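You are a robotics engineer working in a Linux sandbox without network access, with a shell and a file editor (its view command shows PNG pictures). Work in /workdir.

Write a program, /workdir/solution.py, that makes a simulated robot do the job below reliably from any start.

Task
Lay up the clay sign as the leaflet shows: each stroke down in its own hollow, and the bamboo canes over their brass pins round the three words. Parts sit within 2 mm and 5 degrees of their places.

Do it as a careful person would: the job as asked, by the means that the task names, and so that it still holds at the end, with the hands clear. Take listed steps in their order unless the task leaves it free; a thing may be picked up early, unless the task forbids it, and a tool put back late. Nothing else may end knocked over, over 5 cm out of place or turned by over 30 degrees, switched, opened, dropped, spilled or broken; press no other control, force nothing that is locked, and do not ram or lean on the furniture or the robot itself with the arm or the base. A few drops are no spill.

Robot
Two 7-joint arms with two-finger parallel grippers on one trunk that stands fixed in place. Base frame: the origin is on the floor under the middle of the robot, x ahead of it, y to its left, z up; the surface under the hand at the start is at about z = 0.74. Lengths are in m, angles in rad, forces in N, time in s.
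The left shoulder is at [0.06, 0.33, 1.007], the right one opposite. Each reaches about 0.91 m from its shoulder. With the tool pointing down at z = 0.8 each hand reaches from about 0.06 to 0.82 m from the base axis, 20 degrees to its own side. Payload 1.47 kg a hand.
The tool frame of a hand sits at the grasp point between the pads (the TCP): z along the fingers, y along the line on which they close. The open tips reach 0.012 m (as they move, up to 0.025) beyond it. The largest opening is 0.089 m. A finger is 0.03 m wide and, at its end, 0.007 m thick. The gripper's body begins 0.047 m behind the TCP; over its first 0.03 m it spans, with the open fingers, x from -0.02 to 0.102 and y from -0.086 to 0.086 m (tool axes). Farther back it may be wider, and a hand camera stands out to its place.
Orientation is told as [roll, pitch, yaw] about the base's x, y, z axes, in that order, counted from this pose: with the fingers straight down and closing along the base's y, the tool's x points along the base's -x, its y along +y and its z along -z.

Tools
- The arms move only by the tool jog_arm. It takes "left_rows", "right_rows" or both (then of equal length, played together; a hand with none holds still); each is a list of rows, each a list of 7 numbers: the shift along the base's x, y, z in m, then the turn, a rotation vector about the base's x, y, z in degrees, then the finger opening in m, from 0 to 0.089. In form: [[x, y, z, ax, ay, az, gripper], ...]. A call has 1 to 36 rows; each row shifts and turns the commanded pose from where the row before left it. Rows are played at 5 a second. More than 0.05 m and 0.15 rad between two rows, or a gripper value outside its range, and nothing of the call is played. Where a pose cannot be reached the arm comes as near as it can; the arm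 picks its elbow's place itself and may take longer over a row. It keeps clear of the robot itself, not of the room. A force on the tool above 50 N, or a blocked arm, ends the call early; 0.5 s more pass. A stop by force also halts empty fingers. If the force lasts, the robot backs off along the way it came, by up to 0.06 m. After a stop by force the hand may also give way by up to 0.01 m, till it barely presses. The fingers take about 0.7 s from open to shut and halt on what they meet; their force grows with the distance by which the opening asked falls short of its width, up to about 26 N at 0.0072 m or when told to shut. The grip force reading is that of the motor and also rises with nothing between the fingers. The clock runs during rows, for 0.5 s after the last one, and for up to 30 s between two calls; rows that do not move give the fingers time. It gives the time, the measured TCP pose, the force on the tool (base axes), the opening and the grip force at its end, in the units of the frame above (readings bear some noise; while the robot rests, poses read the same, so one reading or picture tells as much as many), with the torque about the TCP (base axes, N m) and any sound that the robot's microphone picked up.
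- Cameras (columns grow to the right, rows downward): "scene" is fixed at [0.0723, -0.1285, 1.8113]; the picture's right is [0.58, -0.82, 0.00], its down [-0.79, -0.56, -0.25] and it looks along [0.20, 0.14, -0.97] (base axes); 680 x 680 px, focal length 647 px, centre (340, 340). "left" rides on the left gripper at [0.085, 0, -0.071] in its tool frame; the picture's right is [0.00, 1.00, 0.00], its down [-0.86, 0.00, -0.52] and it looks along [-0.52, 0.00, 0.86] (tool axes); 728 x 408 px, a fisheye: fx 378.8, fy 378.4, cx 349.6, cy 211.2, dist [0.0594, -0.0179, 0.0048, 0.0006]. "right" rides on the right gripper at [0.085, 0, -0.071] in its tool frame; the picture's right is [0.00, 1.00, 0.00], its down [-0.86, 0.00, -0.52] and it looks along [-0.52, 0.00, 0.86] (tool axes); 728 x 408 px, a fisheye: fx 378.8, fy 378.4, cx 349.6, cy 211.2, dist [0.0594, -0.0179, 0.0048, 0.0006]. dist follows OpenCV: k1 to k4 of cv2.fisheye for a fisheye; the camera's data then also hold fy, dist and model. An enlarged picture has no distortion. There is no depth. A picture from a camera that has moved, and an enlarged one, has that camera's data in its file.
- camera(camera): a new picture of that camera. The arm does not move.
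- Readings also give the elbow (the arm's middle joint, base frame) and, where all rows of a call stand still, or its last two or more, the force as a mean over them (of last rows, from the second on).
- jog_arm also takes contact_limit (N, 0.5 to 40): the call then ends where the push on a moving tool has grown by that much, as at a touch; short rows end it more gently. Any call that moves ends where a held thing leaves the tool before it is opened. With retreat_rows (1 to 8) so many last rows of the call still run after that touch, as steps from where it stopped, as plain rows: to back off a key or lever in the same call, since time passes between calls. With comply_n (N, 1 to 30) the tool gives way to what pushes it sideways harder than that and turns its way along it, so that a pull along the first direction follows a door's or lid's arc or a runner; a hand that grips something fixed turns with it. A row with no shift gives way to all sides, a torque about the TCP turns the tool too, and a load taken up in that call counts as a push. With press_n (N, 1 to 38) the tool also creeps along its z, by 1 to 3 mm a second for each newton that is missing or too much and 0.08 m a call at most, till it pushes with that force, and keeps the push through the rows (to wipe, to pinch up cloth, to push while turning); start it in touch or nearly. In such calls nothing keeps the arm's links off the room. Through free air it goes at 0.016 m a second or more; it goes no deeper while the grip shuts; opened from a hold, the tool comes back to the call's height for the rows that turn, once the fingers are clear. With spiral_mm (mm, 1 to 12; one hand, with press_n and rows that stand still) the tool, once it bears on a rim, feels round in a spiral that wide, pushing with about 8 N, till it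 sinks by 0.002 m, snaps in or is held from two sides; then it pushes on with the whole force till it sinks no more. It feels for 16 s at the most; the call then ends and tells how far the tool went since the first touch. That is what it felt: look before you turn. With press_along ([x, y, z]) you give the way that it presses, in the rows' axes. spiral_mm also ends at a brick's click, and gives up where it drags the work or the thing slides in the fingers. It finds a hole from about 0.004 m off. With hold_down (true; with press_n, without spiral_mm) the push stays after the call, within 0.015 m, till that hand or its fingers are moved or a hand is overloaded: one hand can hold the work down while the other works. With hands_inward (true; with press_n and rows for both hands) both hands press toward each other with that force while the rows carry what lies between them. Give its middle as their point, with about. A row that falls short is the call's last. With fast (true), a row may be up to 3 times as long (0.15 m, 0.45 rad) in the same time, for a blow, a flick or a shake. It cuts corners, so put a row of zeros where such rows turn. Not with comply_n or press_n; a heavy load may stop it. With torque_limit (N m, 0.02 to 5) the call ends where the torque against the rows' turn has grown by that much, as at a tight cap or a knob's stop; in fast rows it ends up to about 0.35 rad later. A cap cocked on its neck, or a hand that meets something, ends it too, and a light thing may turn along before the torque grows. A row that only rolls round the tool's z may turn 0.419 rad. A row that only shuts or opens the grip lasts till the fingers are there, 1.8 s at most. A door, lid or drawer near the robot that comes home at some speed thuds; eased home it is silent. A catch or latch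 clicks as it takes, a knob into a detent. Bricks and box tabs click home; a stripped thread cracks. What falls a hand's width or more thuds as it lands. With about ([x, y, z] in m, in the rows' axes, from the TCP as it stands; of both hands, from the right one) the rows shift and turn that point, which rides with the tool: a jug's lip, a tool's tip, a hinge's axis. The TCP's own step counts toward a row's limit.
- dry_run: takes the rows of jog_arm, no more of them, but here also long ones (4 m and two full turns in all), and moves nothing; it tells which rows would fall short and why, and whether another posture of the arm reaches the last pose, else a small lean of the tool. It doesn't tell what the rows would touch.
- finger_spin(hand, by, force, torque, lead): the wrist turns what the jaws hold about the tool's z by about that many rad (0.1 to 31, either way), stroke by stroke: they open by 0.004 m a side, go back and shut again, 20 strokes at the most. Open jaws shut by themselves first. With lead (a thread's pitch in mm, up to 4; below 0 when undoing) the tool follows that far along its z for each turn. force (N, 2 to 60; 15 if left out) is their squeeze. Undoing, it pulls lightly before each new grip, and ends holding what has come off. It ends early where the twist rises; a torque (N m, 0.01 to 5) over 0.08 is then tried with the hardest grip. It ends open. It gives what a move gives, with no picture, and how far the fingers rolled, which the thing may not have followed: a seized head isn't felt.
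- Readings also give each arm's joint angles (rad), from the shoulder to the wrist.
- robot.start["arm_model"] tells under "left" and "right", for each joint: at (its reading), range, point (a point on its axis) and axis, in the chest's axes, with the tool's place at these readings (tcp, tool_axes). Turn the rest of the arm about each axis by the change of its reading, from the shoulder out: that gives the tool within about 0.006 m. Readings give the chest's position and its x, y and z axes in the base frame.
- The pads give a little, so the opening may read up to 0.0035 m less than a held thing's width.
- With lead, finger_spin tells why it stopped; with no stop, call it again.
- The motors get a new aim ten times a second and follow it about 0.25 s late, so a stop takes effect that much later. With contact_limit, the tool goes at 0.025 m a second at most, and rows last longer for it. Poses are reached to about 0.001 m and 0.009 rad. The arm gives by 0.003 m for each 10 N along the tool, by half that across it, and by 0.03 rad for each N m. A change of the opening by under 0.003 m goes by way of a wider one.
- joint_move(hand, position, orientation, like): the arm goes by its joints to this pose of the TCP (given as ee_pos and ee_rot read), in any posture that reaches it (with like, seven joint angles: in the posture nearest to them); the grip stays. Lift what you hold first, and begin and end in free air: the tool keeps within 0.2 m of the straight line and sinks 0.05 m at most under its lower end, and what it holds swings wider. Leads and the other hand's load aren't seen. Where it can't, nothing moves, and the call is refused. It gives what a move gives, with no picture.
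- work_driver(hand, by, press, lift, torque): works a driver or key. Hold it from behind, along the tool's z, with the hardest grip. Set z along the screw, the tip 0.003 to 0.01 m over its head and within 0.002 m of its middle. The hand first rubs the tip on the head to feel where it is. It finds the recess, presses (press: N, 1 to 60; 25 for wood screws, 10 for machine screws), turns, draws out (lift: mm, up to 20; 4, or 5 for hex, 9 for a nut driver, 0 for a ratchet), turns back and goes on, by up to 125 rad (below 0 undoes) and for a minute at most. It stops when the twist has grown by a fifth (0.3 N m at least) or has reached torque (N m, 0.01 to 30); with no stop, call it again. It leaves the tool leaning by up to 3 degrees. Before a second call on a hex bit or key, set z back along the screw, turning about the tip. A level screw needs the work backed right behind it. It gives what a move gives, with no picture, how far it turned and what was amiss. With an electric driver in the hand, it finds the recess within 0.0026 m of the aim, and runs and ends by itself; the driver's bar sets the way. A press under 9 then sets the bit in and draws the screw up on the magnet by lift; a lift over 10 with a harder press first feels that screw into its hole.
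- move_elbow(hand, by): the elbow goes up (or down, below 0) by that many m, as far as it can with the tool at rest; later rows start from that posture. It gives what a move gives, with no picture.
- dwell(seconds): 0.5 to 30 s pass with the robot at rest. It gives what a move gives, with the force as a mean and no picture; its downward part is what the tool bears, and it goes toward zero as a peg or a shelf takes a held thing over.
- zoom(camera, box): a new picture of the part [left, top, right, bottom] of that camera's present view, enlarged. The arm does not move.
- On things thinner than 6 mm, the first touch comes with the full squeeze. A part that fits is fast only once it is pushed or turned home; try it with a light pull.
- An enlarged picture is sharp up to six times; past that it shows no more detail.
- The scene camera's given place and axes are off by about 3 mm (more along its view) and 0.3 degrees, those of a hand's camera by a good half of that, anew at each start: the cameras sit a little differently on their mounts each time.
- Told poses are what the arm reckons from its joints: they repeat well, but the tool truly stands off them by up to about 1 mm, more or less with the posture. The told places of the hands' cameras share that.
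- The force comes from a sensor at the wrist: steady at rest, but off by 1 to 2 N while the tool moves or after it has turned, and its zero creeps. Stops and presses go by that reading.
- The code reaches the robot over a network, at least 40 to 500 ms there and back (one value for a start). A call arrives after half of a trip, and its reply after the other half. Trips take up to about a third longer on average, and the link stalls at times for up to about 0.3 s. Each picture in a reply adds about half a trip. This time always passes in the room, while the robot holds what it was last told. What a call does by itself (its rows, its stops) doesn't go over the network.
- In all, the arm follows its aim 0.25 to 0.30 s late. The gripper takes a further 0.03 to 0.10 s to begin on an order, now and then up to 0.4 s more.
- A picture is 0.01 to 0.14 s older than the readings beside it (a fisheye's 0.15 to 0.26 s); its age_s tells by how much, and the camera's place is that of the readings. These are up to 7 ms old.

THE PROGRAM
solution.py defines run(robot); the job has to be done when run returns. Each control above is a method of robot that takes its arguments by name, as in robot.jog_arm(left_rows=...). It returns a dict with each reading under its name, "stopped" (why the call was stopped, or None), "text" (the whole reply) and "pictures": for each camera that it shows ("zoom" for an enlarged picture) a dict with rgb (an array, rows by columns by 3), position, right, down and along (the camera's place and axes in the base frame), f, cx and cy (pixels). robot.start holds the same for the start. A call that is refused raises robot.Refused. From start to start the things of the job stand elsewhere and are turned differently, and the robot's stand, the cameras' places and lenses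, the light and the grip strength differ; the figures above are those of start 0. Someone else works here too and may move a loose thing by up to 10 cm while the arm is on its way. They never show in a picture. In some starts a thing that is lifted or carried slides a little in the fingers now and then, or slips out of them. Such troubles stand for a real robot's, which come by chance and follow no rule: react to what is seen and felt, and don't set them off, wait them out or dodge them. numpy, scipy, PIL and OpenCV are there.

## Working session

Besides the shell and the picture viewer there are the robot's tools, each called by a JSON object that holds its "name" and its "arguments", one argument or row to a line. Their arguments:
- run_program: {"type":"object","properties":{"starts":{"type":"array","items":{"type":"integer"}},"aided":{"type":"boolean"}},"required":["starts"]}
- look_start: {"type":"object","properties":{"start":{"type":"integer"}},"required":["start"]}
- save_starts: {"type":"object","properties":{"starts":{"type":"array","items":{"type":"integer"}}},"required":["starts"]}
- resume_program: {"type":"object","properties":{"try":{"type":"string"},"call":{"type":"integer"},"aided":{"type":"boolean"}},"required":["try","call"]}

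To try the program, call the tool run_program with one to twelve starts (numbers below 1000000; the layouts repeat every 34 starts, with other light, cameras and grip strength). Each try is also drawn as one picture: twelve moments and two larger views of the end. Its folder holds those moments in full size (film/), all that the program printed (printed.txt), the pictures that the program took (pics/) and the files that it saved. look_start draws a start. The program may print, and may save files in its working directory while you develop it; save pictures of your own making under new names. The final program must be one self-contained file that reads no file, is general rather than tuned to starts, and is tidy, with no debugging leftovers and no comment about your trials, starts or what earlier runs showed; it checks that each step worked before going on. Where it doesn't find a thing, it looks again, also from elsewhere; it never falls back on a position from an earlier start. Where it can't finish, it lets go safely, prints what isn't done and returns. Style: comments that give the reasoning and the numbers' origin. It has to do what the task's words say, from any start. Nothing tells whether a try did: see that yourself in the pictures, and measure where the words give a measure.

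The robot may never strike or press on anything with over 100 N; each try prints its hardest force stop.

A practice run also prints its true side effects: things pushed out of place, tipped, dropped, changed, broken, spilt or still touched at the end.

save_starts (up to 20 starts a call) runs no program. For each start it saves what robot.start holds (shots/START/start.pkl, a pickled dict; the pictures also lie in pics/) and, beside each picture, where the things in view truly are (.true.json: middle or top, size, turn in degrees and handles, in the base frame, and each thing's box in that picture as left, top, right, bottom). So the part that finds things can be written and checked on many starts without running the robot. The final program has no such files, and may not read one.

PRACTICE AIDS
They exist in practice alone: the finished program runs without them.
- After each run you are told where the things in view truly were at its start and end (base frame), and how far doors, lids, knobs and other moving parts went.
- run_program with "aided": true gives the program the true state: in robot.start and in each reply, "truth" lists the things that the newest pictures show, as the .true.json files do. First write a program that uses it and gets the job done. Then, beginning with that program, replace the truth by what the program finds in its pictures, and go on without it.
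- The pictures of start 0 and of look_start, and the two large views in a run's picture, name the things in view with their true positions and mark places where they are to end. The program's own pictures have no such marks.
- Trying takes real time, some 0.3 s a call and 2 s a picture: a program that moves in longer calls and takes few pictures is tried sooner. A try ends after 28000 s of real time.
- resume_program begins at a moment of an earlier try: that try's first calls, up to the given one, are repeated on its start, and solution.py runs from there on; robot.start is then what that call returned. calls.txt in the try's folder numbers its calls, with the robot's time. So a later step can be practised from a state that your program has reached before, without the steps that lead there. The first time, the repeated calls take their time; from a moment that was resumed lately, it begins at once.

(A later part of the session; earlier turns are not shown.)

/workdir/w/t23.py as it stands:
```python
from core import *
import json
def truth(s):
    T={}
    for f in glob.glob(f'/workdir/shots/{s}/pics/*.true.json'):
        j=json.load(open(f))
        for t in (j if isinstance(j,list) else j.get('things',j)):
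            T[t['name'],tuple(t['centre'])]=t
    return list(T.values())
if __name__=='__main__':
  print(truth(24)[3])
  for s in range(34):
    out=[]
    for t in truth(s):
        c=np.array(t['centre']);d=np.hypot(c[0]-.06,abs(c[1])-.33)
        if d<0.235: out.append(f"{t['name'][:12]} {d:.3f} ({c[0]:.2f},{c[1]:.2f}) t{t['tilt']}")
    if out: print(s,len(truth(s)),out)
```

```bash
cd /workdir/w && cat src/e_arm.py src/f_bench.py
```

```text
# ---------------------------------------------------------------------------
# The arms
# ---------------------------------------------------------------------------

DOWNWARD = pose(axes=np.diag([-1, 1, -1]))
# From the arm model: the links from joint to joint, the kink in the forearm,
# and how far joint 6 is behind and beside the TCP.
UPPER_ARM, FOREARM, FOREARM_KINK = 0.298, 0.351, 0.222
WRIST_BEHIND, WRIST_BESIDE = 0.247, 0.076
FOLDED, STRETCHED = 0.15, 0.641  # from the shoulder to joint 6: 0.134 and 0.649 less margins
FINGER_HALF, FINGER_THICK = 15.7 * MM, 7.25 * MM
PAD_INSET = 1.1 * MM  # from a finger's edges to its rubber
WIDEST = 0.089
STILL = np.zeros(6)  # a row that doesn't move


class Hitch(Exception):
    """A step did not go as planned; the job lets go, looks again and tries anew."""


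def tip_reach(opening):
    """How far the fingertips stand beyond the TCP; they swing forward as they close."""
    return np.interp(opening / MM, (25, 40, 60, 75, 89), (24.7, 23.7, 20.5, 16.8, 12)) * MM


def hand_boxes(opening):
    """Boxes (low and high corner, tool frame) round a hand, measured by the other's camera."""
    gap, tip, half, thick = np.array([opening / 2, tip_reach(opening), FINGER_HALF,
                                      FINGER_THICK]) / MM
    finger = np.array([((-half, gap, -15), (half, gap + thick, tip)),
                       ((-7, gap, -15), (7, gap + 13.5, tip - 9)),  # its back
                       ((-14, gap + 8, -30), (14, gap + 35, -15)),  # its links
                       ((-14, 0, -47), (14, gap + 50, -30))])
    body = [((-25, -52, -140), (25, 52, -47)),
            ((-57, -45, -260), (45, 45, -80)),   # plug and wrist
            ((25, -15, -100), (110, 15, -65))]   # camera
    return np.vstack([finger, np.sort(finger * (1, -1, 1), axis=1), body]) * MM


@lru_cache
def hand_points(opening):
    """Points along the edges of those boxes."""
    lattice = np.indices((9, 9, 9)).reshape(3, -1).T / 8
    lattice = lattice[(lattice % 1 == 0).sum(1) >= 2]
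    return np.vstack([low + lattice * (high - low) for low, high in hand_boxes(opening)])


def hand_clearance(tool, opening, points):
    """The distance from a hand to the nearest of some points; below zero if one is inside."""
    low, high = hand_boxes(opening).swapaxes(0, 1)
    local = carry(inverse(tool), points)[:, None]
    beyond = np.maximum(low - local, local - high)
    return (length(np.maximum(beyond, 0)) + np.minimum(beyond.max(2), 0)).min(initial=1.0)


class Arm:
    """One arm with its gripper and camera. `readings` is shared with the other arm."""

    def __init__(self, robot, side, readings):
        self.robot, self.side, self.readings = robot, side, readings
        self.outward = 1 if side == "left" else -1
        self.shoulder = readings["chest position"] + np.dot(
            readings["arm_model"][side]["point"][0], readings["chest axes"])
        self.opening = min(self.width, WIDEST)
        self.load, self.load_width = None, 0  # the part in the fingers, posed in the tool frame
        self.wood = np.ones(3)
        self.read_tool()
        picture = readings["pictures"][side]
        self.lens = View(picture, inverse(self.tool) @ told_pose(picture))  # in the tool frame

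    def read_tool(self):
        axes = Rotation.from_euler("xyz", self.readings[self.side + "_ee_rot"]).as_matrix()
        self.tool = pose(self.readings[self.side + "_ee_pos"], axes) @ DOWNWARD

    @property
    def width(self):
        return self.readings[self.side + "_gripper_width"]

    def forearm(self, tool):
        """With the elbow on top, the directions up the forearm and square to it, outward."""
        x, y, z = carry(tool, -WRIST_BEHIND * Z) - self.shoulder
        outward, out = unit(np.array([x, y, 0])), np.hypot(x, y) - WRIST_BESIDE
        span = np.hypot(out, z)
        corner = np.arccos(min((span ** 2 + FOREARM ** 2 - UPPER_ARM ** 2) / (2 * span * FOREARM), 1))
        rise = corner + FOREARM_KINK - np.arctan2(z, out)
        return np.sin(rise) * Z - np.cos(rise) * outward, np.cos(rise) * Z + np.sin(rise) * outward

    def spin(self, tool):
        """The tool's roll from where its camera faces the forearm and joint 7 is at its ends."""
        x, y, _ = self.forearm(tool)[0] @ tool[:3, :3]
        return np.arctan2(-y, x) % (2 * np.pi)

    def unspun(self, tool):
        return tool @ turn(-self.spin(tool) * Z)

    def reaches(self, tool):
        """Within reach, off the arm's own column and out of the parked other arm's way.

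        The wrist stays bent outward; if it went straight, joints 5 and 7 would whirl.
        """
        wrist = carry(self.unspun(tool), (WRIST_BESIDE, 0, -WRIST_BEHIND))
        outermost = carry(tool, [(0, 0, 0), (0.09, 0, -0.08)])
        along, outward = np.dot(self.forearm(tool), -tool[:3, 2])
        return (FOLDED < length(wrist - self.shoulder) < STRETCHED
                and length((outermost - self.shoulder)[:, :2]).min() > 0.15
                and self.outward * tool[1, 3] > -0.22
                and along < np.cos(20 * DEG) and outward > 0
                and abs(self.spin(tool) - np.pi) < 165 * DEG)

    def strain(self, tool):
        """A cost for being near the wrist's limits."""
        return (max(abs(self.spin(tool) - np.pi) - 135 * DEG, 0)
                + max(0.45 + self.forearm(tool)[1] @ tool[:3, 2], 0))

    def effort(self, start, end):
        """That, and a cost for the way there."""
        return (self.strain(end) + 0.3 * length(end[:3, 3] - start[:3, 3])
                + 0.1 * abs(self.spin(end) - self.spin(start)))

    def way(self, stops, step):
        """Poses along straight lines through some stops, rolling as joint 7 allows."""
        way = [stops[0]]
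        for start, end in zip(stops, stops[1:]):
            shift = end[:3, 3] - start[:3, 3]
            swing = turn_between(self.unspun(start), self.unspun(end))
            roll = self.spin(end) - self.spin(start)
            count = int(max(length(shift) / step, length(swing + roll * start[:3, 2]) / 0.14)) + 1
            way += [pose(share * shift) @ turn(share * swing, start[:3, 3]) @ start
                    @ turn(share * roll * Z) for share in np.arange(1, count + 1) / count]
        return way

    def rows(self, targets, step):
        way = self.way([self.tool, *targets], step)
        return [np.r_[(end - start)[:3, 3], turn_between(start, end) / DEG]
                for start, end in zip(way, way[1:])]

    def call(self, control, **arguments):
        try:
            self.readings.update(getattr(self.robot, control)(**arguments))
        except self.robot.Refused as refusal:
            raise Hitch(f"{control} was refused ({refusal})") from refusal
        self.read_tool()
        return self.readings

    def play(self, rows, **options):
        """Plays the rows; returns why they were stopped, if they were."""
        rows = [np.r_[row, self.opening].tolist() for row in rows]
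        for first in range(0, len(rows), 36):
            batch = {self.side + "_rows": rows[first:first + 36]}
            if self.call("jog_arm", **batch, **options)["stopped"]:
                if "as much as was asked" not in self.readings["stopped"]: log("STOPPED", self.side, self.readings["stopped"][:150])  # DEV
                return self.readings["stopped"]
        return None

    def move(self, *targets, step=0.04, rest=2):
        """Through free air. The arm lags and creeps, so it rests for some rows at the end."""
        stopped = self.play(self.rows(targets, step) + [STILL] * rest)
        log_posture(self)  # DEV
        if stopped or length(self.tool[:3, 3] - targets[-1][:3, 3]) > 6 * MM:
            log(show(self.tool), show(targets[-1]), np.array(self.readings[self.side + "_joint angles"]))  # DEV
            raise Hitch(stopped or f"the {self.side} arm fell short")

    def feel(self, *targets, step, force=4):
        """Goes on till something is touched. Returns how far short of the end that was."""
        self.play(self.rows(targets, step), contact_limit=force)
        return (targets[-1][:3, 3] - self.tool[:3, 3]) @ targets[-1][:3, 2]

    @property
    def twist(self):
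        """Rows let the elbow drift aside; from 1.5 rad on, joint 1 runs out of range."""
        return abs(self.readings[self.side + "_joint angles"][2])

    def lift_elbow(self):
        if 0.5 < self.twist < np.pi / 2:
            was = self.twist  # DEV
            with suppress(Hitch):
                self.call("move_elbow", hand=self.side, by=0.3)
            if self.twist > 0.5: log(f"elbow {self.side} {was:.1f} -> {self.twist:.1f}")  # DEV

    def straighten(self):
        """Brings the elbow back on top from any twist. The hand strays by some 50 mm on the way."""
        x, y, _ = carry(self.tool, -WRIST_BEHIND * Z) - self.shoulder
        heading, roll = self.outward * np.array([-np.arctan2(y, x), np.pi - self.spin(self.tool)])
        with suppress(Hitch):
            self.call("joint_move", hand=self.side, position=self.readings[self.side + "_ee_pos"],
                      orientation=self.readings[self.side + "_ee_rot"],
                      like=[float(heading), 0, 0, 2, 0, 1, float(roll)])
        log("straightened", self.side, np.array(self.readings[self.side + "_joint angles"]))  # DEV

    def grip(self, opening):
        self.opening = min(opening, WIDEST)
        self.play([STILL] * 2)

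    def view(self, picture):
        return View(picture, self.tool @ self.lens.pose, self.wood).behind(self.screens())

    def screens(self):
        return [Screen(self.tool, Convex(corners(low - 0.5 * MM, high + 0.5 * MM)))
                for low, high in hand_boxes(self.width)[:-2]]

    def picture(self):
        return self.view(self.call("camera", camera=self.side)["pictures"][self.side])

    def zoom(self, points, margin):
        """An enlarged picture of the points and of `margin` round them."""
        local = carry(inverse(self.tool), points)
        pixels = np.clip(self.lens.project(local), 0, self.lens.size)
        border = margin * self.lens.focal[0] / length(local - self.lens.eye).min()
        half = np.maximum(np.ptp(pixels, axis=0) / 2 + border, 60)  # sixfold at the most
        middle = (pixels.min(0) + pixels.max(0)) / 2
        box = np.clip([middle - half, middle + half], 0, self.lens.size).ravel().tolist()
        return self.view(self.call("zoom", camera=self.side, box=box)["pictures"]["zoom"])

    def calibrate(self):
        """Finds how the camera sits on its mount from the edges of the hand's own fingers.

        At 40 mm opening their outline lies 15 mm before the tool's axis and ends 22 mm out.
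        Dark things behind them mislead, so the hand rolls on and the brightest of
        each pixel is kept, till two rounds agree.
        """
        self.grip(40 * MM)
        side = self.width / 2 + FINGER_THICK
        edges = [((15 * MM, way * side, z * MM), way * Y, Z)
                 for way in (-1, 1) for z in range(5, 20)]
        edges += [((15 * MM, way * (side - y * MM), 22 * MM), Z, Y)
                  for way in (-1, 1) for y in np.linspace(1.5, 5, 8)]
        edges = [np.array(column) for column in zip(*edges)]
        roll = turn(np.copysign(25 * DEG, np.pi - self.spin(self.tool)) * Z)
        brightest, last_place = 0, np.inf
        for _ in range(6):
            self.move(self.tool @ roll)
            view = self.zoom(carry(self.tool, edges[0]), 8 * MM)
            view.rgb = brightest = np.maximum(view.rgb, brightest)
            view.screens = []
            fit = Fit(partial(finger_gaps, edges), self.tool, [view], 4 * MM, spread=(2 * MM, 0))
            mount = inverse(fit.pose) @ view.pose
            log("mount", self.side, show(inverse(self.tool) @ fit.pose), f"{fit.agreement:.2f}")  # DEV
            if fit.agreement > 0.8 and length(mount[:3, 3] - last_place) < 0.5 * MM:
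                self.lens.pose = mount
                return
            last_place = mount[:3, 3]
        print(f"The {self.side} camera keeps its told place: its fingers can't be made out.")

# ---------------------------------------------------------------------------
# What is known about the bench
# ---------------------------------------------------------------------------

TABLE = 0.74  # from the task
BOARD_THICK = 6 * MM  # the work board; parts lie on it, beside it and across its edge


class Part:
    def __init__(self, shape, frame):
        self.shape, self.pose = shape, frame

    @property
    def position(self):
        return self.pose[:3, 3]

    @property
    def points(self):
        return carry(self.pose, self.shape.skin)

    def rest(self, down=-Z):
        """Which of the shape's resting directions points most nearly down."""
        return max(self.shape.rests, key=lambda rest: self.pose[:3, :3] @ rest @ down)

    @property
    def tilt(self):
        return angle(self.pose[:3, :3] @ self.rest(), -Z)

    @property
    def upright(self):
        return self.rest()[2] == -1

    def face_up(self, outward):
        """Takes the face-up one of look-alike poses; what rolled off the board faces outward."""
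        up = Z + 0.5 * outward
        self.pose = max((self.pose @ twin for twin in self.shape.twins),
                        key=lambda frame: round(frame[:3, 2] @ up, 3))

    def levelled(self, down=-Z):
        """The pose laid flat."""
        return turn(aligning(self.pose[:3, :3] @ self.rest(down), -Z), self.position) @ self.pose


class Leaflet:
    """The leaflet's stand, by the x of its front and the y of its sides.

    The sheet leans back by 30 degrees up to 0.27 m. Its foot is 0.19 m deep and
    may touch the wall, and its prop stands 0.07 m in from the sides.
    """

    def __init__(self, front, right, left):
        def solid(section, margin):
            return Convex(np.array([(front + back, side, TABLE + up) for back, up in section
                                    for side in (right + margin, left - margin)]))

        self.front, self.middle = front, (right + left) / 2
        whole = [(0, 0), (0.15, 0.27), (0.19, 0.27), (0.19, 0)]
        self.screen = Screen(pose(), solid(whole, 0))
        sheet = solid([(0, 0), (0.15, 0.27), (0.165, 0.27), (0.015, 0)], 0)
        wall = solid(list(product((0.19, 1), (-1, 2))), -2)
        self.solids = [sheet, solid(whole, 0.06), wall]

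    def clearance(self, points):
        near = points[points[:, 0] > self.front - 0.05]
        return min(solid.clearance(near) for solid in self.solids)


class Bench:
    def __init__(self):
        self.sign = None
        self.loose = []  # parts posed in the base frame
        self.goals = [Part(shape, home) for shape in SHAPES for home in shape.homes]
        self.laid = []   # those of the goals, posed in the sign's frame, that are reached
        self.spread = np.zeros((0, 3))  # wherever something has lain, there is bench
        self.leaflet = Leaflet(0.45, -1, 1)  # till it is seen: anywhere beyond the hands

    @property
    def board(self):
        """The height of the work board that the sign lies on."""
        return self.sign[2, 3] - SIGN_BASE

    def outward(self, part):
        """Roughly the way off the board from a part; the board is twice as long as the sign."""
        x, y, _ = carry(inverse(self.sign), part.position)
        beyond = np.sign(x) * max(abs(x) - 1.3 * SIGN_HALF[0], 0)
        return unit(self.sign[:3, :3] @ (beyond, y, 0))

    def parts(self):
        return self.loose + [Part(part.shape, self.sign @ part.pose) for part in self.laid]

    def lacks(self, shape):
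        return sum(part.shape is shape for part in self.loose + self.laid) < len(shape.homes)

    def on_sign(self, points):
        return (abs(carry(inverse(self.sign), points)[..., :2]) < SIGN_HALF).all(-1)

    def accept(self, part):
        """Counts a loose part as laid if it is in its place."""
        shape, local = part.shape, inverse(self.sign) @ part.pose
        for goal, twin in product(self.goals, shape.twins):
            gaps = length(carry(local @ twin, shape.marks) - carry(goal.pose, shape.marks))
            if goal.shape is shape and goal not in self.laid and gaps.max() < shape.leeway:
                self.laid.append(goal)
                return True
        return False

    def doubt(self, goal):
        """Counts the part in a place as loose again, which earns it a closer look."""
        self.laid = [part for part in self.laid if part is not goal]
        self.loose.append(Part(goal.shape, self.sign @ goal.pose))

    def obstacles(self, near, without=None, tiles=True):
        """Points on everything low that the fingers could meet about a part."""
        fixed = [at_height(PINS, z) for z in (TILE_TOP, PIN_TOP)]
        if tiles:
            fixed += [RIMS[0], at_height(along_outline(rectangle(SIGN_HALF), 3 * MM)[0], 0)]
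        points = np.vstack([carry(self.sign, np.vstack(fixed))]
                           + [part.points for part in self.parts() if part is not without])
        return points[KDTree(near.points).query(points)[0] < 45 * MM]

    def screens(self, subject):
        """What can spoil a part's outline: what hides it, and its own colour behind it.

        If it lies low, the board may come right up to it.
        """
        x, y, _ = self.outward(subject)
        edge = pose((*subject.position[:2], self.board)) @ turn(np.arctan2(y, x) * Z)
        screens = [self.leaflet.screen, Screen(self.sign, TILES),
                   Screen(edge, prism(rectangle(0.2, (-0.2, 0)), -0.02, -1 * MM))]
        near = KDTree(subject.points)
        for part in self.parts():
            if (near.query(part.points)[0].min() < 0.08
                    and length(part.position - subject.position) > 4 * MM):
                depth = np.inf if part.shape.colour == subject.shape.colour else 1
                screens += [Screen(part.pose, shell, depth) for shell in part.shape.shells]
        return screens

    def follow_sign(self, view):
        """Brings the sign's pose up to date; tells whether it is about where it was."""
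        height = 1 * MM if view.eye[2] < TABLE + 0.25 else 0  # far views misjudge it
        fit = fit_sign(self.sign, [view], 4 * MM, spread=((3 * MM, 3 * MM, height), (0, 0, 0.02)))
        self.last = fit  # DEV
        if fit.agreement > 0.7 and fit.count > 20:
            self.sign = fit.pose
        return self.sign is fit.pose

    def locate_sign(self, view):
        """The same, wherever in the view it is."""
        level = TABLE + BOARD_THICK + SIGN_BASE if self.sign is None else self.sign[2, 3]
        found = search_sign(view, np.array([0.5, 0, level + TILE_TOP]))
        if found is not None:
            flat = turn(aligning(found[:3, 2], Z), found[:3, 3]) @ found
            self.sign = flat if self.sign is None else view.nearer(flat, level - flat[2, 3])
            log("sign", show(self.sign))  # DEV
        return found is not None

    def measure_leaflet(self, view):
        """Finds the leaflet behind the sign; it may be wherever no bare wood shows."""
        x, y, _ = self.sign[:3, 3]
        front, right, left = x + SIGN_HALF[1], y - 0.3, y + 0.3
        chart = Chart(view, np.array([front + 0.06, y, TABLE]), (0.06, 0.3), 2 * MM)
        white = (colour_score(chart.rgb, "white") > 0) & chart.seen
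        across = np.flatnonzero(white.sum(0) > 0.4 * np.maximum(chart.seen.sum(0), 100))
        if len(across) > 8:
            possible = (white | ~chart.seen)[:, across[4:9]].mean(1) > 0.5
            bare = np.flatnonzero(np.convolve(possible, np.ones(5), "same") == 0)
            middle = len(possible) // 2
            ends = (bare[bare < middle].max(initial=-2) + 2,
                    bare[bare > middle].min(initial=2 * middle + 2) - 2)
            front = chart.place((across[0] - 2, 0))[0]
            # Where its width is taken, the sheet has risen by 15 mm.
            right, left = (view.nearer(pose(chart.place((across[6], end))), 15 * MM)[1, 3]
                           for end in ends)
        self.leaflet = Leaflet(front, right, left)
        log("leaflet", (np.array([front, right, left]) - (x, y, y)) / MM)  # DEV

    def unexplained(self, chart, colour):
        """The patches of a colour that no known part accounts for, the chart's middle first."""
        mask = chart.coloured(colour)
        for part in self.parts():
            if part.shape.colour == colour:
                shadow = fill(chart.shadow(part.shape, part.pose), mask.shape)
                mask &= cv2.dilate(shadow, chart.disc(3 * MM)) == 0
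        mask = cv2.morphologyEx(np.uint8(mask), cv2.MORPH_OPEN, chart.disc(1.5 * MM))
        count, labels, stats, middles = cv2.connectedComponentsWithStats(mask)
        thick = labels[cv2.erode(mask, chart.disc(18 * MM)) > 0]  # like a cloth, unlike a part
        order = np.argsort(length(middles - np.array(mask.shape[::-1]) / 2))
        return [labels == label for label in order if label and label not in thick
                and stats[label, cv2.CC_STAT_AREA] * chart.step ** 2 > 90 * MM ** 2]

    def forget_missing(self, chart):
        """Drops the loose parts whose colour isn't about where it should be."""
        near = {colour: cv2.dilate(np.uint8(chart.coloured(colour)), chart.disc(4 * MM))
                for colour in COLOURS}
        for part in list(self.loose):
            shadow = fill(chart.shadow(part.shape, part.pose), chart.seen.shape) > 0
            seen = shadow & chart.seen
            if seen.sum() > 0.7 * shadow.sum() and near[part.shape.colour][seen].mean() < 0.5:
                log("forgets", part.shape.name, show(part.pose))  # DEV
                self.loose.remove(part)

    def recognise(self, view, points, colour):
        """The part that makes the patch of colour at the points, if any shape fits it."""
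        middle = (points.min(0) + points.max(0)) / 2
        if self.on_sign(middle):  # it lies higher, so it is nearer along the line of sight
            middle += (view.eye - middle) * (SIGN_BASE + TILE_TOP) / (view.eye - middle)[2]
        half = length(np.ptp(points, axis=0)) / 2 + 0.03
        chart = Chart(view, middle, half, max(0.7 * MM, half / 170))
        patches = self.unexplained(chart, colour)
        if not patches:
            return None
        best, best_score = None, 1.55  # right shapes get 1.7 or more; buttons and print less
        blank = chart.seen & ~chart.coloured(colour)
        scores = []  # DEV
        for shape, frame in guesses(chart, patches[0], colour)[:6]:
            fit = fit_part(shape, frame, [view], 3 * MM, spread=((0.02, 0.02, 5 * MM), 0.15))
            shadow = fill(chart.shadow(shape, fit.pose), blank.shape) > 0
            overlap = (shadow & patches[0]).sum() / (patches[0] | shadow & blank).sum()
            # One view tells the distance badly, but the part must rest on something.
            foot = carry(fit.pose, shape.points)[:, 2].min() - self.board
            rest = np.clip(foot, -BOARD_THICK, self.on_sign(middle) * (SIGN_BASE + PART_HEIGHT))
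            part = Part(shape, view.nearer(fit.pose, rest - foot))
            part.face_up(self.outward(part))
            # From afar a bar on its side looks much like an upright one, which is likelier.
            score = fit.agreement + overlap + 0.1 * part.upright
            scores.append((round(score, 2), shape.name, round(fit.agreement, 2), round(angle(part.pose[:3, 2], Z) / DEG)))  # DEV
            if score > best_score:
                best, best_score = part, score
        keep("recognise", best, [view], points=points, colour=colour)  # DEV
        if best_score < 1.75: log("doubt", colour, middle / MM, *sorted(scores)[::-1][:2], picture_number())  # DEV
        return best

    def notice(self, arm, view):
        """Brings the parts that a wide view shows up to date."""
        view = view.behind([self.leaflet.screen])
        chart = Chart(view, np.r_[self.sign[:2, 3], self.board + 5 * MM], (0.45, 0.65), 1.5 * MM)
        self.forget_missing(chart)
        unseen = cv2.dilate(np.uint8(~chart.seen), chart.disc(3 * MM)) > 0
        for colour in COLOURS:
            for patch in self.unexplained(chart, colour):
                wanted = [shape for shape in SHAPES if shape.colour == colour and self.lacks(shape)]
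                points = np.array([chart.place(cell[::-1]) for cell in np.argwhere(patch)])
                steep = angle(view.eye - points.mean(0), Z) < 45 * DEG
                if wanted and steep and not (patch & unseen).any():
                    part = self.recognise(arm.zoom(points, 15 * MM), points, colour)
                    if part and part.shape in wanted:
                        self.loose.append(part)
                        self.spread = np.vstack([self.spread, part.points])
                        log_part("found", part, quiet=True)  # DEV
```

```bash
cd /workdir/w && cat mock.py ed.py build.py
```

```text
"""Kinematics-only run of the job's planning and paths."""
from kin import *
from t23 import truth
import time,sys
NAMES={'long straight green':'long green','short straight green':'short green','long curved red':'long red','short bamboo cane':'short cane'}
LIM=np.array([[-3.054,3.054],[-2.03,2.03],[-3.054,3.054],[-.05,3.16],[-3.054,3.054],[-1.66,3.11],[-3.054,3.054]])
M={s:[(unit(np.array(a,float)),np.array(p),at) for p,a,at in zip(m['point'],m['axis'],m['at'])] for s,m in st['arm_model'].items() if s in('left','right')}
T0={s:pose(st['arm_model'][s]['tcp'],Rotation.from_matrix(np.array(st['arm_model'][s]['tool_axes']).T).as_matrix()) for s in M}
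def fk(side,q):
    R=np.eye(3);t=np.array(st['chest position']);A=[];P=[]
    for (a,p,at),x in zip(M[side],q):
        A.append(R@a);P.append(R@p+t);r=cv2.Rodrigues(a*(x-at))[0];t=t+R@(p-r@p);R=R@r
    T=pose(t,R)@T0[side];A=np.array(A);P=np.array(P)
    return T,np.c_[np.cross(A,T[:3,3]-P),A].T,P
def solve(side,q,cmd,n=2):
    for i in range(n):
        T,J,P=fk(side,q);e=np.r_[(cmd-T)[:3,3],turn_between(T,cmd)];d=np.linalg.pinv(J)@e;q=q+d/max(1,abs(d).max()/.4)
    return q,P
class Mock:
    class Refused(Exception): pass
    def __init__(s):
        s.start=dict(st);s.q={h:np.array(st[h+'_joint angles']) for h in M};s.cmd={h:fk(h,s.q[h])[0] for h in M};s.w={h:.089 for h in M};s.t=0;s.notes={};s.what=''
        s.start.update(s.read())
    def read(s):
        r=dict(time=s.t,stopped=None)
        for h in M: r.update({h+'_ee_pos':s.cmd[h][:3,3].copy(),h+'_ee_rot':Rotation.from_matrix((s.cmd[h]@DOWNWARD)[:3,:3]).as_euler('xyz'),h+'_joint angles':s.q[h],h+'_gripper_width':s.w[h]})
        return r
    def note(s,k,v,h):
        import traceback
        key=(s.what,k,h[0],'.'.join(f.name for f in traceback.extract_stack() if 'h_job' in f.filename and f.name not in('attempt','bring')))
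        if v<s.notes.get(key,(9e9,))[0]: s.notes[key]=(round(v,2),show(s.cmd[h]@DOWNWARD).round().astype(int))
    def jog_arm(s,left_rows=None,right_rows=None,**kw):
        h='left' if left_rows else 'right';arm=s.job.arms[h=='right'];o=s.job.other(arm)
        for row in np.array(left_rows or right_rows):
            s.w[h]=row[6] or s.closed;s.t+=.2
            if not row[:6].any(): continue
            c=s.cmd[h];s.cmd[h]=c=pose(row[:3])@turn(row[3:6]*DEG,c[:3,3])@c
            s.q[h],P=solve(h,s.q[h],c)
            over=np.minimum(s.q[h]-LIM[:,0],LIM[:,1]-s.q[h])
            if over.min()<0: s.note(f'j{over.argmin()+1}',over.min(),h)
            hand=carry(c,hand_points(round(s.w[h],3)));load=carry(c,arm.load.points[::5]) if arm.load else hand[:0];both=np.vstack([hand,load])
            cl=s.job.bench.leaflet.clearance(both)
            if cl<5*MM: s.note('leaflet',cl/MM,h)
            if length((o.tool-c)[:3,3])<.4:
                cl=hand_clearance(o.tool,o.width,hand[::3])
                if cl<1*MM: s.note('hands',cl/MM,h)
            if arm.load and abs(row[:2]).max()>.008 and load[:,2].min()<.772: s.note('low',(load[:,2].min()-.768)/MM,h)
        return s.read()
    def move_elbow(s,hand,by):
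        q=s.q[hand];s.t+=1.8;s.lifts=getattr(s,'lifts',0)+1
        for i in range(60):
            T,J,P=fk(hand,q);n=np.linalg.svd(J)[2][-1]*.1
            z=[fk(hand,q+w*n)[2][3,2]-P[3,2] for w in(1,-1)]
            if max(z)<.0006: break
            q=solve(hand,q+(1,-1)[np.argmax(z)]*n,s.cmd[hand])[0]
        s.q[hand]=q;return s.read()
    def joint_move(s,hand,position,orientation,like):
        s.q[hand]=solve(hand,np.array(like,float),s.cmd[hand],20)[0];s.t+=1.5
        return s.read()
def trial(seed):
    rng=np.random.default_rng(seed);r=Mock();job=r.job=Job(r);b=job.bench;T=truth(seed%34)
    c=[t for t in T if 'sign' in t['name']][0]['centre'];b.sign=pose((*c[:2],.7542))@turn(-np.pi/2*Z);b.leaflet=Leaflet(c[0]+.118,c[1]-.214,c[1]+.214)
    for t in T:
        if 'sign' in t['name']: continue
        n=t['name']
        for a,z in NAMES.items(): n=n.replace(a,z)
        sh=named(n);yaw=t['yaw']+90*(n=='short cane' and t['size'][1]>t['size'][0])
        F=turn(yaw*DEG*Z)
        if t['tilt']>60: rs=[x for x in sh.rests if abs(x[2])<.5];F=F@turn(aligning(rs[rng.integers(len(rs))],-Z))
        elif t['tilt']>2:
            d=np.array(t['centre'])-c;out=np.sign(d[1])*Y if abs(d[1])>.38 else np.sign(d[0])*X
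            F=(F@turn(t['tilt']*DEG*X*np.sign(F[:3,0]@np.cross(Z,out)))) if n=='short cane' else turn(t['tilt']*DEG*np.cross(Z,out))@F
        mid=(sh.points.min(0)+sh.points.max(0))/2
        b.loose.append(Part(sh,pose(t['centre'])@F@pose(-mid)))
    for dx in (.13,.17): b.loose.append(Part(LONG_CANE,pose((c[0]-dx,c[1]+rng.uniform(-.04,.04),.7532))@turn(np.pi/2*Z)))
    b.spread=np.vstack([p.points for p in b.loose]);longs=b.loose[-2:];b.loose=b.loose[:-2]
    def inspect(arm,part,tool,giver=None):
        arm.move(job.aside(arm,tool)) if giver else job.travel(arm,job.aside(arm,tool,b.outward(part)))
        arm.move(tool,rest=3);return True
    job.inspect=inspect;job.sight=lambda arm:True;job.in_place=lambda v,g:True;b.follow_sign=lambda v:True
    info=[]
    old=job.close_on
    def close_on(arm,part,grip):
        r.closed=grip.width
        lean=angle((grip.tool@grip.cant)[:3,2],part.rest())/DEG
        if lean>1 and part in b.loose: info.append(f'{r.what} lean {lean:.0f}/{length(turn_between(pose(),grip.cant))/DEG:.0f}')
        old(arm,part,grip)
    job.close_on=close_on
    olds=job.set_down;job.set_down=lambda a:(info.append('down'),olds(a))
    for a in job.arms: a.zoom=lambda *a:None;a.move(a.tool@turn(np.copysign(.9,np.pi-a.spin(a.tool))*Z));a.straighten()
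    t0=time.time()
    for g in b.goals:
        if g.shape is LONG_CANE: b.loose+=longs;longs=[]
        job.goal=g;r.what=g.shape.name.replace(' stroke','');t1=time.time()
        try:
            for i in range(4):
                job.attempt(g,0)
                if g in b.laid: break
            else: info.append(r.what+' NEVER')
        except Hitch as e:
            info.append(f'{r.what} HITCH {e}');b.laid.append(g)
            for a in job.arms: a.load=None
        if time.time()-t1>6: info.append(f'{r.what} slow {time.time()-t1:.0f}')
    print(seed,f'{r.t:.0f}s',[i for i in info if i!='down'],'lifts',r.lifts,'downs',info.count('down'),flush=True)
    for k,v in r.notes.items(): print('    ',*k,*v)
if __name__=='__main__':
    from multiprocessing import Pool
    with Pool(2) as p: p.map(trial,eval(sys.argv[1]),1)
def sub(f,a,b):
    f='/workdir/w/'+(f if '.' in f else 'src/'+[x for x in __import__('os').listdir('/workdir/w/src') if x.startswith(f+'_')][0])
    s=open(f).read()
    assert s.count(a)==1,(f,s.count(a),a)
    open(f,'w').write(s.replace(a,b))
def between(f,a,z,b):
    """replace from a up to (not including) z"""
    f='/workdir/w/'+(f if '.' in f else 'src/'+[x for x in __import__('os').listdir('/workdir/w/src') if x.startswith(f+'_')][0])
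    s=open(f).read()
    assert s.count(a)==1,(f,s.count(a),a)
    i=s.index(a);j=s.index(z,i+1) if z else len(s)
    open(f,'w').write(s[:i]+b+s[j:])
import sys,glob
# build.py final | build.py [only-expression]
parts=[open(f).read().strip('\n') for f in sorted(glob.glob('/workdir/w/src/*.py'))]
s='\n\n\n'.join(parts)+'\n'
if sys.argv[1:]==['final']: s=''.join(l for l in s.splitlines(True) if not l.rstrip().endswith('# DEV'))
else: s+=open('/workdir/w/devlog.py').read()+'ONLY = '+('lambda job: '+sys.argv[1] if sys.argv[1:] else 'None')+'\n'
compile(s,'solution.py','exec');open('/workdir/solution.py','w').write(s);print(len(s.splitlines()),'lines')
```

```bash
cd /workdir/w && cat src/c_view.py src/d_find.py
```

```text
# ---------------------------------------------------------------------------
# Pictures
# ---------------------------------------------------------------------------

def colour_score(rgb, colour):
    """Above zero where a pixel, balanced so that the wood is grey, has the colour.

    Ratios of the channels are used because they hold in shadow too. Each limit
    lies halfway between the backgrounds and the palest sheen of the colour.
    """
    red, green, blue = np.moveaxis(np.log(rgb + 4), -1, 0)
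    warm, cool = red - green, blue - green
    if colour == "red":
        return warm - 0.28
    if colour == "green":
        return np.minimum(-warm - 0.22, 0.42 - cool)
    if colour == "blue":
        return cool - 0.45
    if colour == "bamboo":
        return np.minimum(-cool - 1.3 * warm - 0.17, warm + 0.25)
    if colour == "white":
        return np.minimum(cool - 0.17, green - np.log(70))
    return np.log(70) - green  # the black fingers


# Channel weights that are near zero on the backgrounds and, being linear, have
# their steepest slope exactly on a blurred edge.
CONTRAST = {"red": (1, -1, 0), "green": (-1, 1, 0), "blue": (0, -1, 1),
            "bamboo": (-0.5, 1.5, -1), "black": (0, -1, 0)}


# A solid that spoils the sight lines that meet it within `depth` times their length.
Screen = namedtuple("Screen", "pose solid depth", defaults=[1])


def told_pose(picture):
    axes = np.array([picture[axis] for axis in ("right", "down", "along")]).T
    return pose(picture["position"], Rotation.from_matrix(axes).as_matrix())


class View:
    """A picture, balanced to the colour of the wood, with its camera's pose."""

    def __init__(self, picture, frame, wood=(1, 1, 1)):
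        self.pose = frame
        self.rgb = picture["rgb"] / np.float32(wood)
        self.size = np.array(self.rgb.shape[1::-1])
        self.focal = np.array([picture["f"], picture.get("fy", picture["f"])])
        self.bend = picture.get("dist") if picture.get("model") == "fisheye" else None
        self.centre = np.array([picture["cx"], picture["cy"]]) - 0.5  # to array indices
        self.screens = []

    @property
    def eye(self):
        return self.pose[:3, 3]

    def project(self, points):
        local = carry(inverse(self.pose), points)
        if self.bend is None:
            scale = 1 / np.maximum(local[..., 2], 1e-6)
        else:
            radius = np.maximum(length(local[..., :2]), 1e-9)
            slant = np.arctan2(radius, local[..., 2])
            scale = slant * np.polyval([*self.bend[::-1], 1], slant ** 2) / radius
        return local[..., :2] * scale[..., None] * self.focal + self.centre

    def nearer(self, frame, rise):
        """A pose shifted along the line of sight till it is so much higher."""
        sight = self.eye - frame[:3, 3]
        return pose(sight * rise / sight[2]) @ frame

    def holds(self, pixels):
        return ((pixels >= 1) & (pixels <= self.size - 2)).all(-1)

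    def behind(self, screens):
        view = copy(self)
        view.screens = self.screens + list(screens)
        return view

    def shows(self, points):
        """Whether the points are in the picture and not screened."""
        seen = self.holds(self.project(points))
        for frame, solid, depth in self.screens:
            back = inverse(frame)
            seen &= solid.entry(carry(back, self.eye), carry(back, points)) >= depth
        return seen

    def sample(self, pixels):
        return cv2.remap(self.rgb, pixels.astype(np.float32), None, cv2.INTER_LINEAR)

    def profiles(self, points, normals, reach):
        """Colours along the normals to `reach` either way, but 5 pixels at least.

        Returns the offsets in metres, the colours, and which lie in the picture.
        """
        pixels = self.project(points)
        slope = (self.project(points + 0.1 * MM * normals) - pixels) / (0.1 * MM)
        offsets = np.maximum(reach, 5 / length(slope))[:, None] * np.linspace(-1, 1, 41)
        grid = pixels[:, None] + offsets[..., None] * slope[:, None]
        return offsets, self.sample(grid), self.holds(grid)


def peak_offset(offsets, values, near, span):
    """The offset of each row's highest value within `span` samples of `near`."""
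    rows, columns = np.arange(len(values)), np.arange(values.shape[1])
    best = np.where(abs(columns - near[:, None]) <= span, values, -np.inf).argmax(1)
    best = np.clip(best, 1, values.shape[1] - 2)
    before, top, after = (values[rows, best + shift] for shift in (-1, 0, 1))
    between = 0.5 * (after - before) / np.maximum(2 * top - before - after, 1e-6)
    return offsets[rows, best] + np.clip(between, -1, 1) * (offsets[:, 1] - offsets[:, 0])


def falling(values):
    return -gaussian_filter1d(values, 1.2, axis=1, order=1, mode="nearest")


def colour_gaps(view, points, normals, colour, reach):
    """How far out along each normal the colour ends; NaN where it doesn't within reach."""
    if not len(points):
        return np.zeros(0)
    offsets, rgb, valid = view.profiles(points, normals, reach)
    inside = gaussian_filter1d(colour_score(rgb, colour), 1, axis=1) > 0
    leaves = inside[:, :-1] & ~inside[:, 1:] & valid[:, :-1] & np.roll(valid, -2, 1)[:, :-1]
    nearest = np.where(leaves, abs(offsets[:, :-1]), np.inf).argmin(1)
    gaps = peak_offset(offsets, falling(rgb @ CONTRAST[colour]), nearest, 3)
    return np.where(leaves.any(1), gaps, np.nan)


def dark_gaps(view, points, normals, reach):
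    """How far out along each normal it gets darker, which profiles are whole, and the
    colours on both sides. Where a rim's wall shows there are two steps; the rim is the first.
    """
    if not len(points):
        return np.zeros(0), np.zeros(0, bool), np.zeros((2, 0, 3))
    offsets, rgb, valid = view.profiles(points, normals, reach)
    drop = falling(rgb.mean(2))
    strong = (drop > 0.5 * drop.max(1, keepdims=True)) & (drop >= np.roll(drop, -1, 1))
    first = strong.argmax(1)
    sides = rgb[np.arange(len(first)), np.clip([first - 6, first + 6], 0, 40)]
    good = (first > 1) & (first < 39) & (sides[1].mean(1) < 0.88 * sides[0].mean(1))
    return np.where(good, peak_offset(offsets, drop, first, 1), np.nan), valid.all(1), sides


def outline_gaps(shape, frame, view, reach):
    """A shape's outline points and normals, and how far out the picture has each.

    A flank seen at under 25 degrees may mirror the ground instead of showing
    its colour, so there the colour may end at its foot or at its top.
    """
    eye = carry(inverse(frame), view.eye)
    points, normals = shape.outline(eye)
    up = np.sign(eye[2]) * Z
    facing = (unit(eye - points) * unit(normals * (1, 1, 0))).sum(1)
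    grazed = (normals @ up < -0.005) & (facing < np.sin(25 * DEG))
    tops = carry(frame, points + shape.flank * grazed[:, None] * up)
    points, normals = carry(frame, points), normals @ frame[:3, :3].T
    seen = view.shows(points)
    points, tops, normals = points[seen], tops[seen], normals[seen]
    gaps, top_gaps = (colour_gaps(view, at, normals, shape.colour, reach) for at in (points, tops))
    higher = np.isnan(gaps) | (abs(top_gaps) < abs(gaps))
    return np.where(higher[:, None], tops, points), normals, np.where(higher, top_gaps, gaps)


def ring_gaps(shape, frame, view, reach):
    """The same for the edges of a cane's dark rings, which fix it lengthwise.

    A ring is 1.5 mm wide and stands 0.5 mm proud, so it hides its far foot.
    """
    eye = carry(inverse(frame), view.eye)
    middles, outward = np.tile(shape.rings, (2, 1)), np.tile(shape.ring_normals, (2, 1))
    inward = np.repeat([X, -X], len(shape.rings), axis=0)
    sight = unit(middles - eye)
    far_side = sight[:, :1] * inward[:, :1] < 0
    points = middles - 0.75 * MM * inward + 0.5 * MM * outward * far_side
    normals = unit(np.cross(np.cross(inward, outward), sight)) @ frame[:3, :3].T
    points = carry(frame, points)
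    seen = view.shows(points) & ((sight * outward).sum(1) < -0.35)
    return points[seen], normals[seen], colour_gaps(view, points[seen], normals[seen],
                                                    shape.colour, reach)


def sighted(edges, frame, view):
    """Those points of some edges (points, outward normals, tangents) that a view shows."""
    points = carry(frame, edges[0])
    seen = view.shows(points)
    outward, along = (vectors[seen] @ frame[:3, :3].T for vectors in edges[1:])
    normals = unit(np.cross(along, points[seen] - view.eye))
    return points[seen], normals * np.sign((normals * outward).sum(1))[:, None]


def hole_gaps(shape, frame, view, reach):
    """The same for the rims of a cane's holes, which tell which side is up."""
    facing = unit(carry(inverse(frame), view.eye) - shape.holes[0])[:, 2] > 0.45
    points, normals = sighted([column[facing] for column in shape.holes], frame, view)
    return points, normals, dark_gaps(view, points, normals, min(reach, 2 * MM))[0]


def part_gaps(shape, frame, view, reach):
    kinds = [outline_gaps] + [ring_gaps, hole_gaps] * isinstance(shape, Cane)
    found = [gaps_of(shape, frame, view, reach) for gaps_of in kinds]
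    return [np.concatenate(column) for column in zip(*found)]


def finger_gaps(edges, frame, view, reach):
    """The same for edges of the black fingers."""
    points, normals = sighted(edges, frame, view)
    return points, normals, colour_gaps(view, points, normals, "black", reach)


def rim_gaps(frame, view, reach):
    """The same for the rims of the sign's white tiles and of their hollows."""
    points, normals = sighted(RIMS, frame, view)
    gaps, free, sides = dark_gaps(view, points, normals, reach)
    for colour in COLOURS:  # a part in front of the rim says nothing about it
        free &= (colour_score(sides, colour) < 0).all(0)
    return points[free], normals[free], gaps[free]


class Fit:
    """A pose brought to agree with the edges in some views.

    gaps_of(frame, view, reach) measures the edges. The search narrows from
    `reach` to half a millimetre. `spread` (m, rad; along and about `axes`) is how
    far the pose may be from `prior`, and `slack` how far the earlier cameras may
    be off the last. An edge is good to a third of a pixel and to `blur`.
    """

    def __init__(self, gaps_of, prior, views, reach, spread, slack=0.0, axes=np.eye(3),
                 blur=0.03 * MM):
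        frame, shifts = prior, np.zeros((len(views), 3))
        weights = np.diag(np.r_[np.broadcast_to(spread[0], 3), np.broadcast_to(spread[1], 3),
                                [slack] * (shifts.size - 3), [0] * 3, 0.06 * MM].clip(1e-6) ** -2)
        both = np.kron(np.eye(2), axes)
        weights[:6, :6] = both @ weights[:6, :6] @ both.T
        reaches = [reach]
        while reaches[-1] > 0.5 * MM:
            reaches.append(max(0.65 * reaches[-1], 0.5 * MM))
        for reach in [reach] + reaches + reaches[-1:]:
            rows, gaps, grain = [], [], []
            for index, view in enumerate(views):
                shifted = pose(shifts[index]) @ frame
                points, normals, gap = gaps_of(shifted, view, reach)
                row = np.zeros((len(gap), len(weights)))
                row[:, :6] = np.c_[normals, np.cross(points - shifted[:3, 3], normals)]
                row[:, 6 + 3 * index:9 + 3 * index] = normals
                row[:, -1] = 1  # all edges may seem a little too far out or in
                rows.append(row)
                gaps.append(gap)
                grain.append(blur + 0.3 * length(points - view.eye) / view.focal[0])
            rows, gaps, grain = np.vstack(rows), np.concatenate(gaps), np.concatenate(grain)
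            off = np.r_[frame[:3, 3] - prior[:3, 3], turn_between(prior, frame), shifts.ravel(), 0]
            step = self.solve(rows, gaps, grain, (reach - 0.5 * MM) / 3, weights, off)
            frame = pose(step[:3]) @ turn(step[3:6], frame[:3, 3]) @ frame
            shifts += step[6:-1].reshape(-1, 3)
        misses = np.nan_to_num(abs(gaps - rows @ step) / grain, nan=np.inf)
        self.pose = frame
        self.swell = step[-1]  # DEV
        self.count = len(gaps)
        self.agreement = np.mean(misses < 3) if self.count >= 12 else 0.0
        self.misfit = np.mean(np.minimum(misses, 6) ** 2) if self.count >= 12 else 36.0

    @staticmethod
    def solve(rows, gaps, grain, tolerance, weights, off):
        """One robust least-squares step. Some eight neighbouring points err alike."""
        found = np.isfinite(gaps)
        rows, gaps, grain = rows[found], gaps[found], grain[found]
        step = np.zeros(len(weights))
        for widen in (6, 3, 1.5, 1):
            miss = (gaps - rows @ step) / (widen * (2 * grain + tolerance))
            trust = 1 / (8 * (grain + tolerance / 4) ** 2 * (1 + miss ** 2) ** 2)
            step = np.linalg.solve(rows.T * trust @ rows + weights,
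                                   rows.T @ (trust * gaps) - weights @ off)
        return step


def fit_part(shape, frame, views, reach, **options):
    return Fit(partial(part_gaps, shape), frame, views, reach, **options)


def fit_sign(frame, views, reach, **options):
    return Fit(rim_gaps, frame, views, reach, **options)


# ---------------------------------------------------------------------------
# Finding things without knowing where they are
# ---------------------------------------------------------------------------

class Chart:
    """A view redrawn as a map of the level plane through `middle`: x across, y down."""

    def __init__(self, view, middle, half, step):
        self.eye, self.step = view.eye, step
        self.corner = middle - np.r_[np.broadcast_to(half, 2), 0]
        columns, rows = np.rint(2 * (middle - self.corner)[:2] / step).astype(int) + 1
        points = self.corner + step * np.dstack(np.meshgrid(range(columns), range(rows), [0]))
        pixels, sparse = view.project(points), points[::4, ::4]
        self.rgb = view.sample(pixels)
        seen = np.float32(view.shows(sparse.reshape(-1, 3)).reshape(sparse.shape[:2]))
        self.seen = view.holds(pixels) & (cv2.resize(seen, (columns, rows)) > 0.99)

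    def place(self, cell):
        return self.corner + self.step * np.r_[cell, 0]

    def shadow(self, shape, frame):
        """The convex polygons, in cells, that a shape covers as seen from the eye."""
        polygons = []
        for piece in shape.pieces:
            sight = carry(frame, piece.points) - self.eye
            hits = self.eye + sight * (self.corner[2] - self.eye[2]) / sight[:, 2:]
            polygons.append(cv2.convexHull(np.float32((hits - self.corner)[:, :2] / self.step)))
        return polygons

    def coloured(self, colour):
        """Where the colour is; gaps as narrow as a cane's rings and holes are closed."""
        mask = np.uint8(colour_score(cv2.GaussianBlur(self.rgb, (3, 3), 0), colour) > 0)
        return self.seen & (cv2.morphologyEx(mask, cv2.MORPH_CLOSE, self.disc(2.5 * MM)) > 0)

    def disc(self, radius):
        width = 2 * round(radius / self.step) + 1
        return cv2.getStructuringElement(cv2.MORPH_ELLIPSE, (width, width))


def fill(polygons, size, corner=0):
    mask = np.zeros(size, np.uint8)
    for polygon in polygons:
        cv2.fillConvexPoly(mask, np.int32(16 * (polygon - corner)), 1, shift=4)
    return mask


def stencil(polygons):
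    """The smallest mask that holds the polygons, and its corner."""
    cells = np.vstack(polygons)[:, 0]
    corner = np.floor(cells.min(0)) - 1
    return fill(polygons, (cells.max(0) - corner + 3).astype(int)[::-1], corner), corner


def edge_headings(mask):
    """The headings of a mask's straight edges, longest first."""
    contours, _ = cv2.findContours(np.uint8(mask), cv2.RETR_EXTERNAL, cv2.CHAIN_APPROX_NONE)
    polygons = [cv2.approxPolyDP(contour, 2, True)[:, 0] for contour in contours]
    edges = np.vstack([np.roll(polygon, 1, 0) - polygon for polygon in polygons])
    headings = []
    for x, y in edges[np.argsort(-length(edges))]:
        if all(abs(np.sin(np.arctan2(y, x) - other)) > 0.07 for other in headings):
            headings.append(np.arctan2(y, x))
    return headings


def guesses(chart, patch, colour):
    """(shape, pose) of the ways in which a part could cover a coloured patch, best first.

    Only those turns are tried that lay the part's longest edge along an edge of the patch.
    """
    votes = np.float32(patch) - (chart.seen & ~chart.coloured(colour))
    middle = pose(chart.place(np.argwhere(patch).mean(0)[::-1]))
    headings = edge_headings(patch)[:4]
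    found = []
    for shape in (shape for shape in SHAPES if shape.colour == colour):
        for rest in (turn(aligning(rest, -Z)) for rest in shape.rests):
            plan = [cv2.convexHull(np.float32(carry(rest, piece.points)[:, :2] / (0.5 * MM)))
                    for piece in shape.pieces]
            yaws = np.array(headings) - edge_headings(stencil(plan)[0])[0]
            for yaw in np.r_[yaws, yaws + np.pi]:
                frame = middle @ turn(yaw * Z) @ rest
                mask, corner = stencil(chart.shadow(shape, frame))
                if np.less(mask.shape, votes.shape).all():
                    scores = cv2.matchTemplate(votes, np.float32(mask), cv2.TM_CCORR)
                    _, score, _, cell = cv2.minMaxLoc(scores)
                    shift = chart.place(cell) - chart.place(corner)
                    found.append((score, shape, pose(shift) @ frame))
    found.sort(key=lambda guess: -guess[0])
    distinct = []
    for score, shape, frame in found:
        if score > 0.75 * found[0][0] and not any(
                shape is other and shape.apart(frame, place)[1] < 12 * DEG
                for other, place in distinct):
            distinct.append((shape, frame))
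    return distinct


def wood_colour(chart):
    """The colour of the bench, which is the warmer half of what a hand's camera has in view."""
    rgb = chart.rgb[chart.seen & (chart.rgb[..., 1] > 60) & (chart.rgb.max(2) < 250)]
    order = np.argsort(rgb[:, 0] / (rgb[:, 2] + 1))
    wood = np.median(rgb[order[len(order) // 2:]], axis=0)
    return wood / wood[1]


def search_sign(view, middle):
    """The sign's pose if it is in the view, by its three bright squares in a dark frame."""
    chart = Chart(view, middle, 0.6, 4 * MM)
    bright = np.log(chart.rgb[..., 2] + 10)
    bright = np.float32(chart.seen * (bright - np.median(bright[chart.seen])))
    outlines = [rectangle(SIGN_HALF)] + [rectangle(TILE_HALF, (x * TILE_PITCH, 0))
                                         for x in (-1, 0, 1)]
    found = []
    for yaw in np.arange(0, 180, 3) * DEG:
        polygons = [carry(turn(yaw * Z), at_height(outline, 0))[:, None, :2] / chart.step
                    for outline in outlines]
        plate, corner = stencil(polygons)
        tiles = fill(polygons[1:], plate.shape, corner)
        pattern = np.float32(tiles / tiles.sum() - (plate - tiles) / (plate - tiles).sum())
        _, score, _, cell = cv2.minMaxLoc(cv2.matchTemplate(bright, pattern, cv2.TM_CCORR))
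        found.append((score, pose(chart.place(cell - corner) - TILE_TOP * Z) @ turn(yaw * Z)))
    guess = max(found, key=lambda candidate: candidate[0])[1]
    fits = [fit_sign(guess @ turn(yaw * Z), [view], 6 * MM, spread=(0.02, (0.005, 0.005, 0.1)))
            for yaw in (0, np.pi)]
    best = min(fits, key=lambda fit: fit.misfit)
    search_sign.fits = fits  # DEV
    return best.pose if best.agreement > 0.75 and best.count > 0.4 * len(RIMS[0]) else None
```

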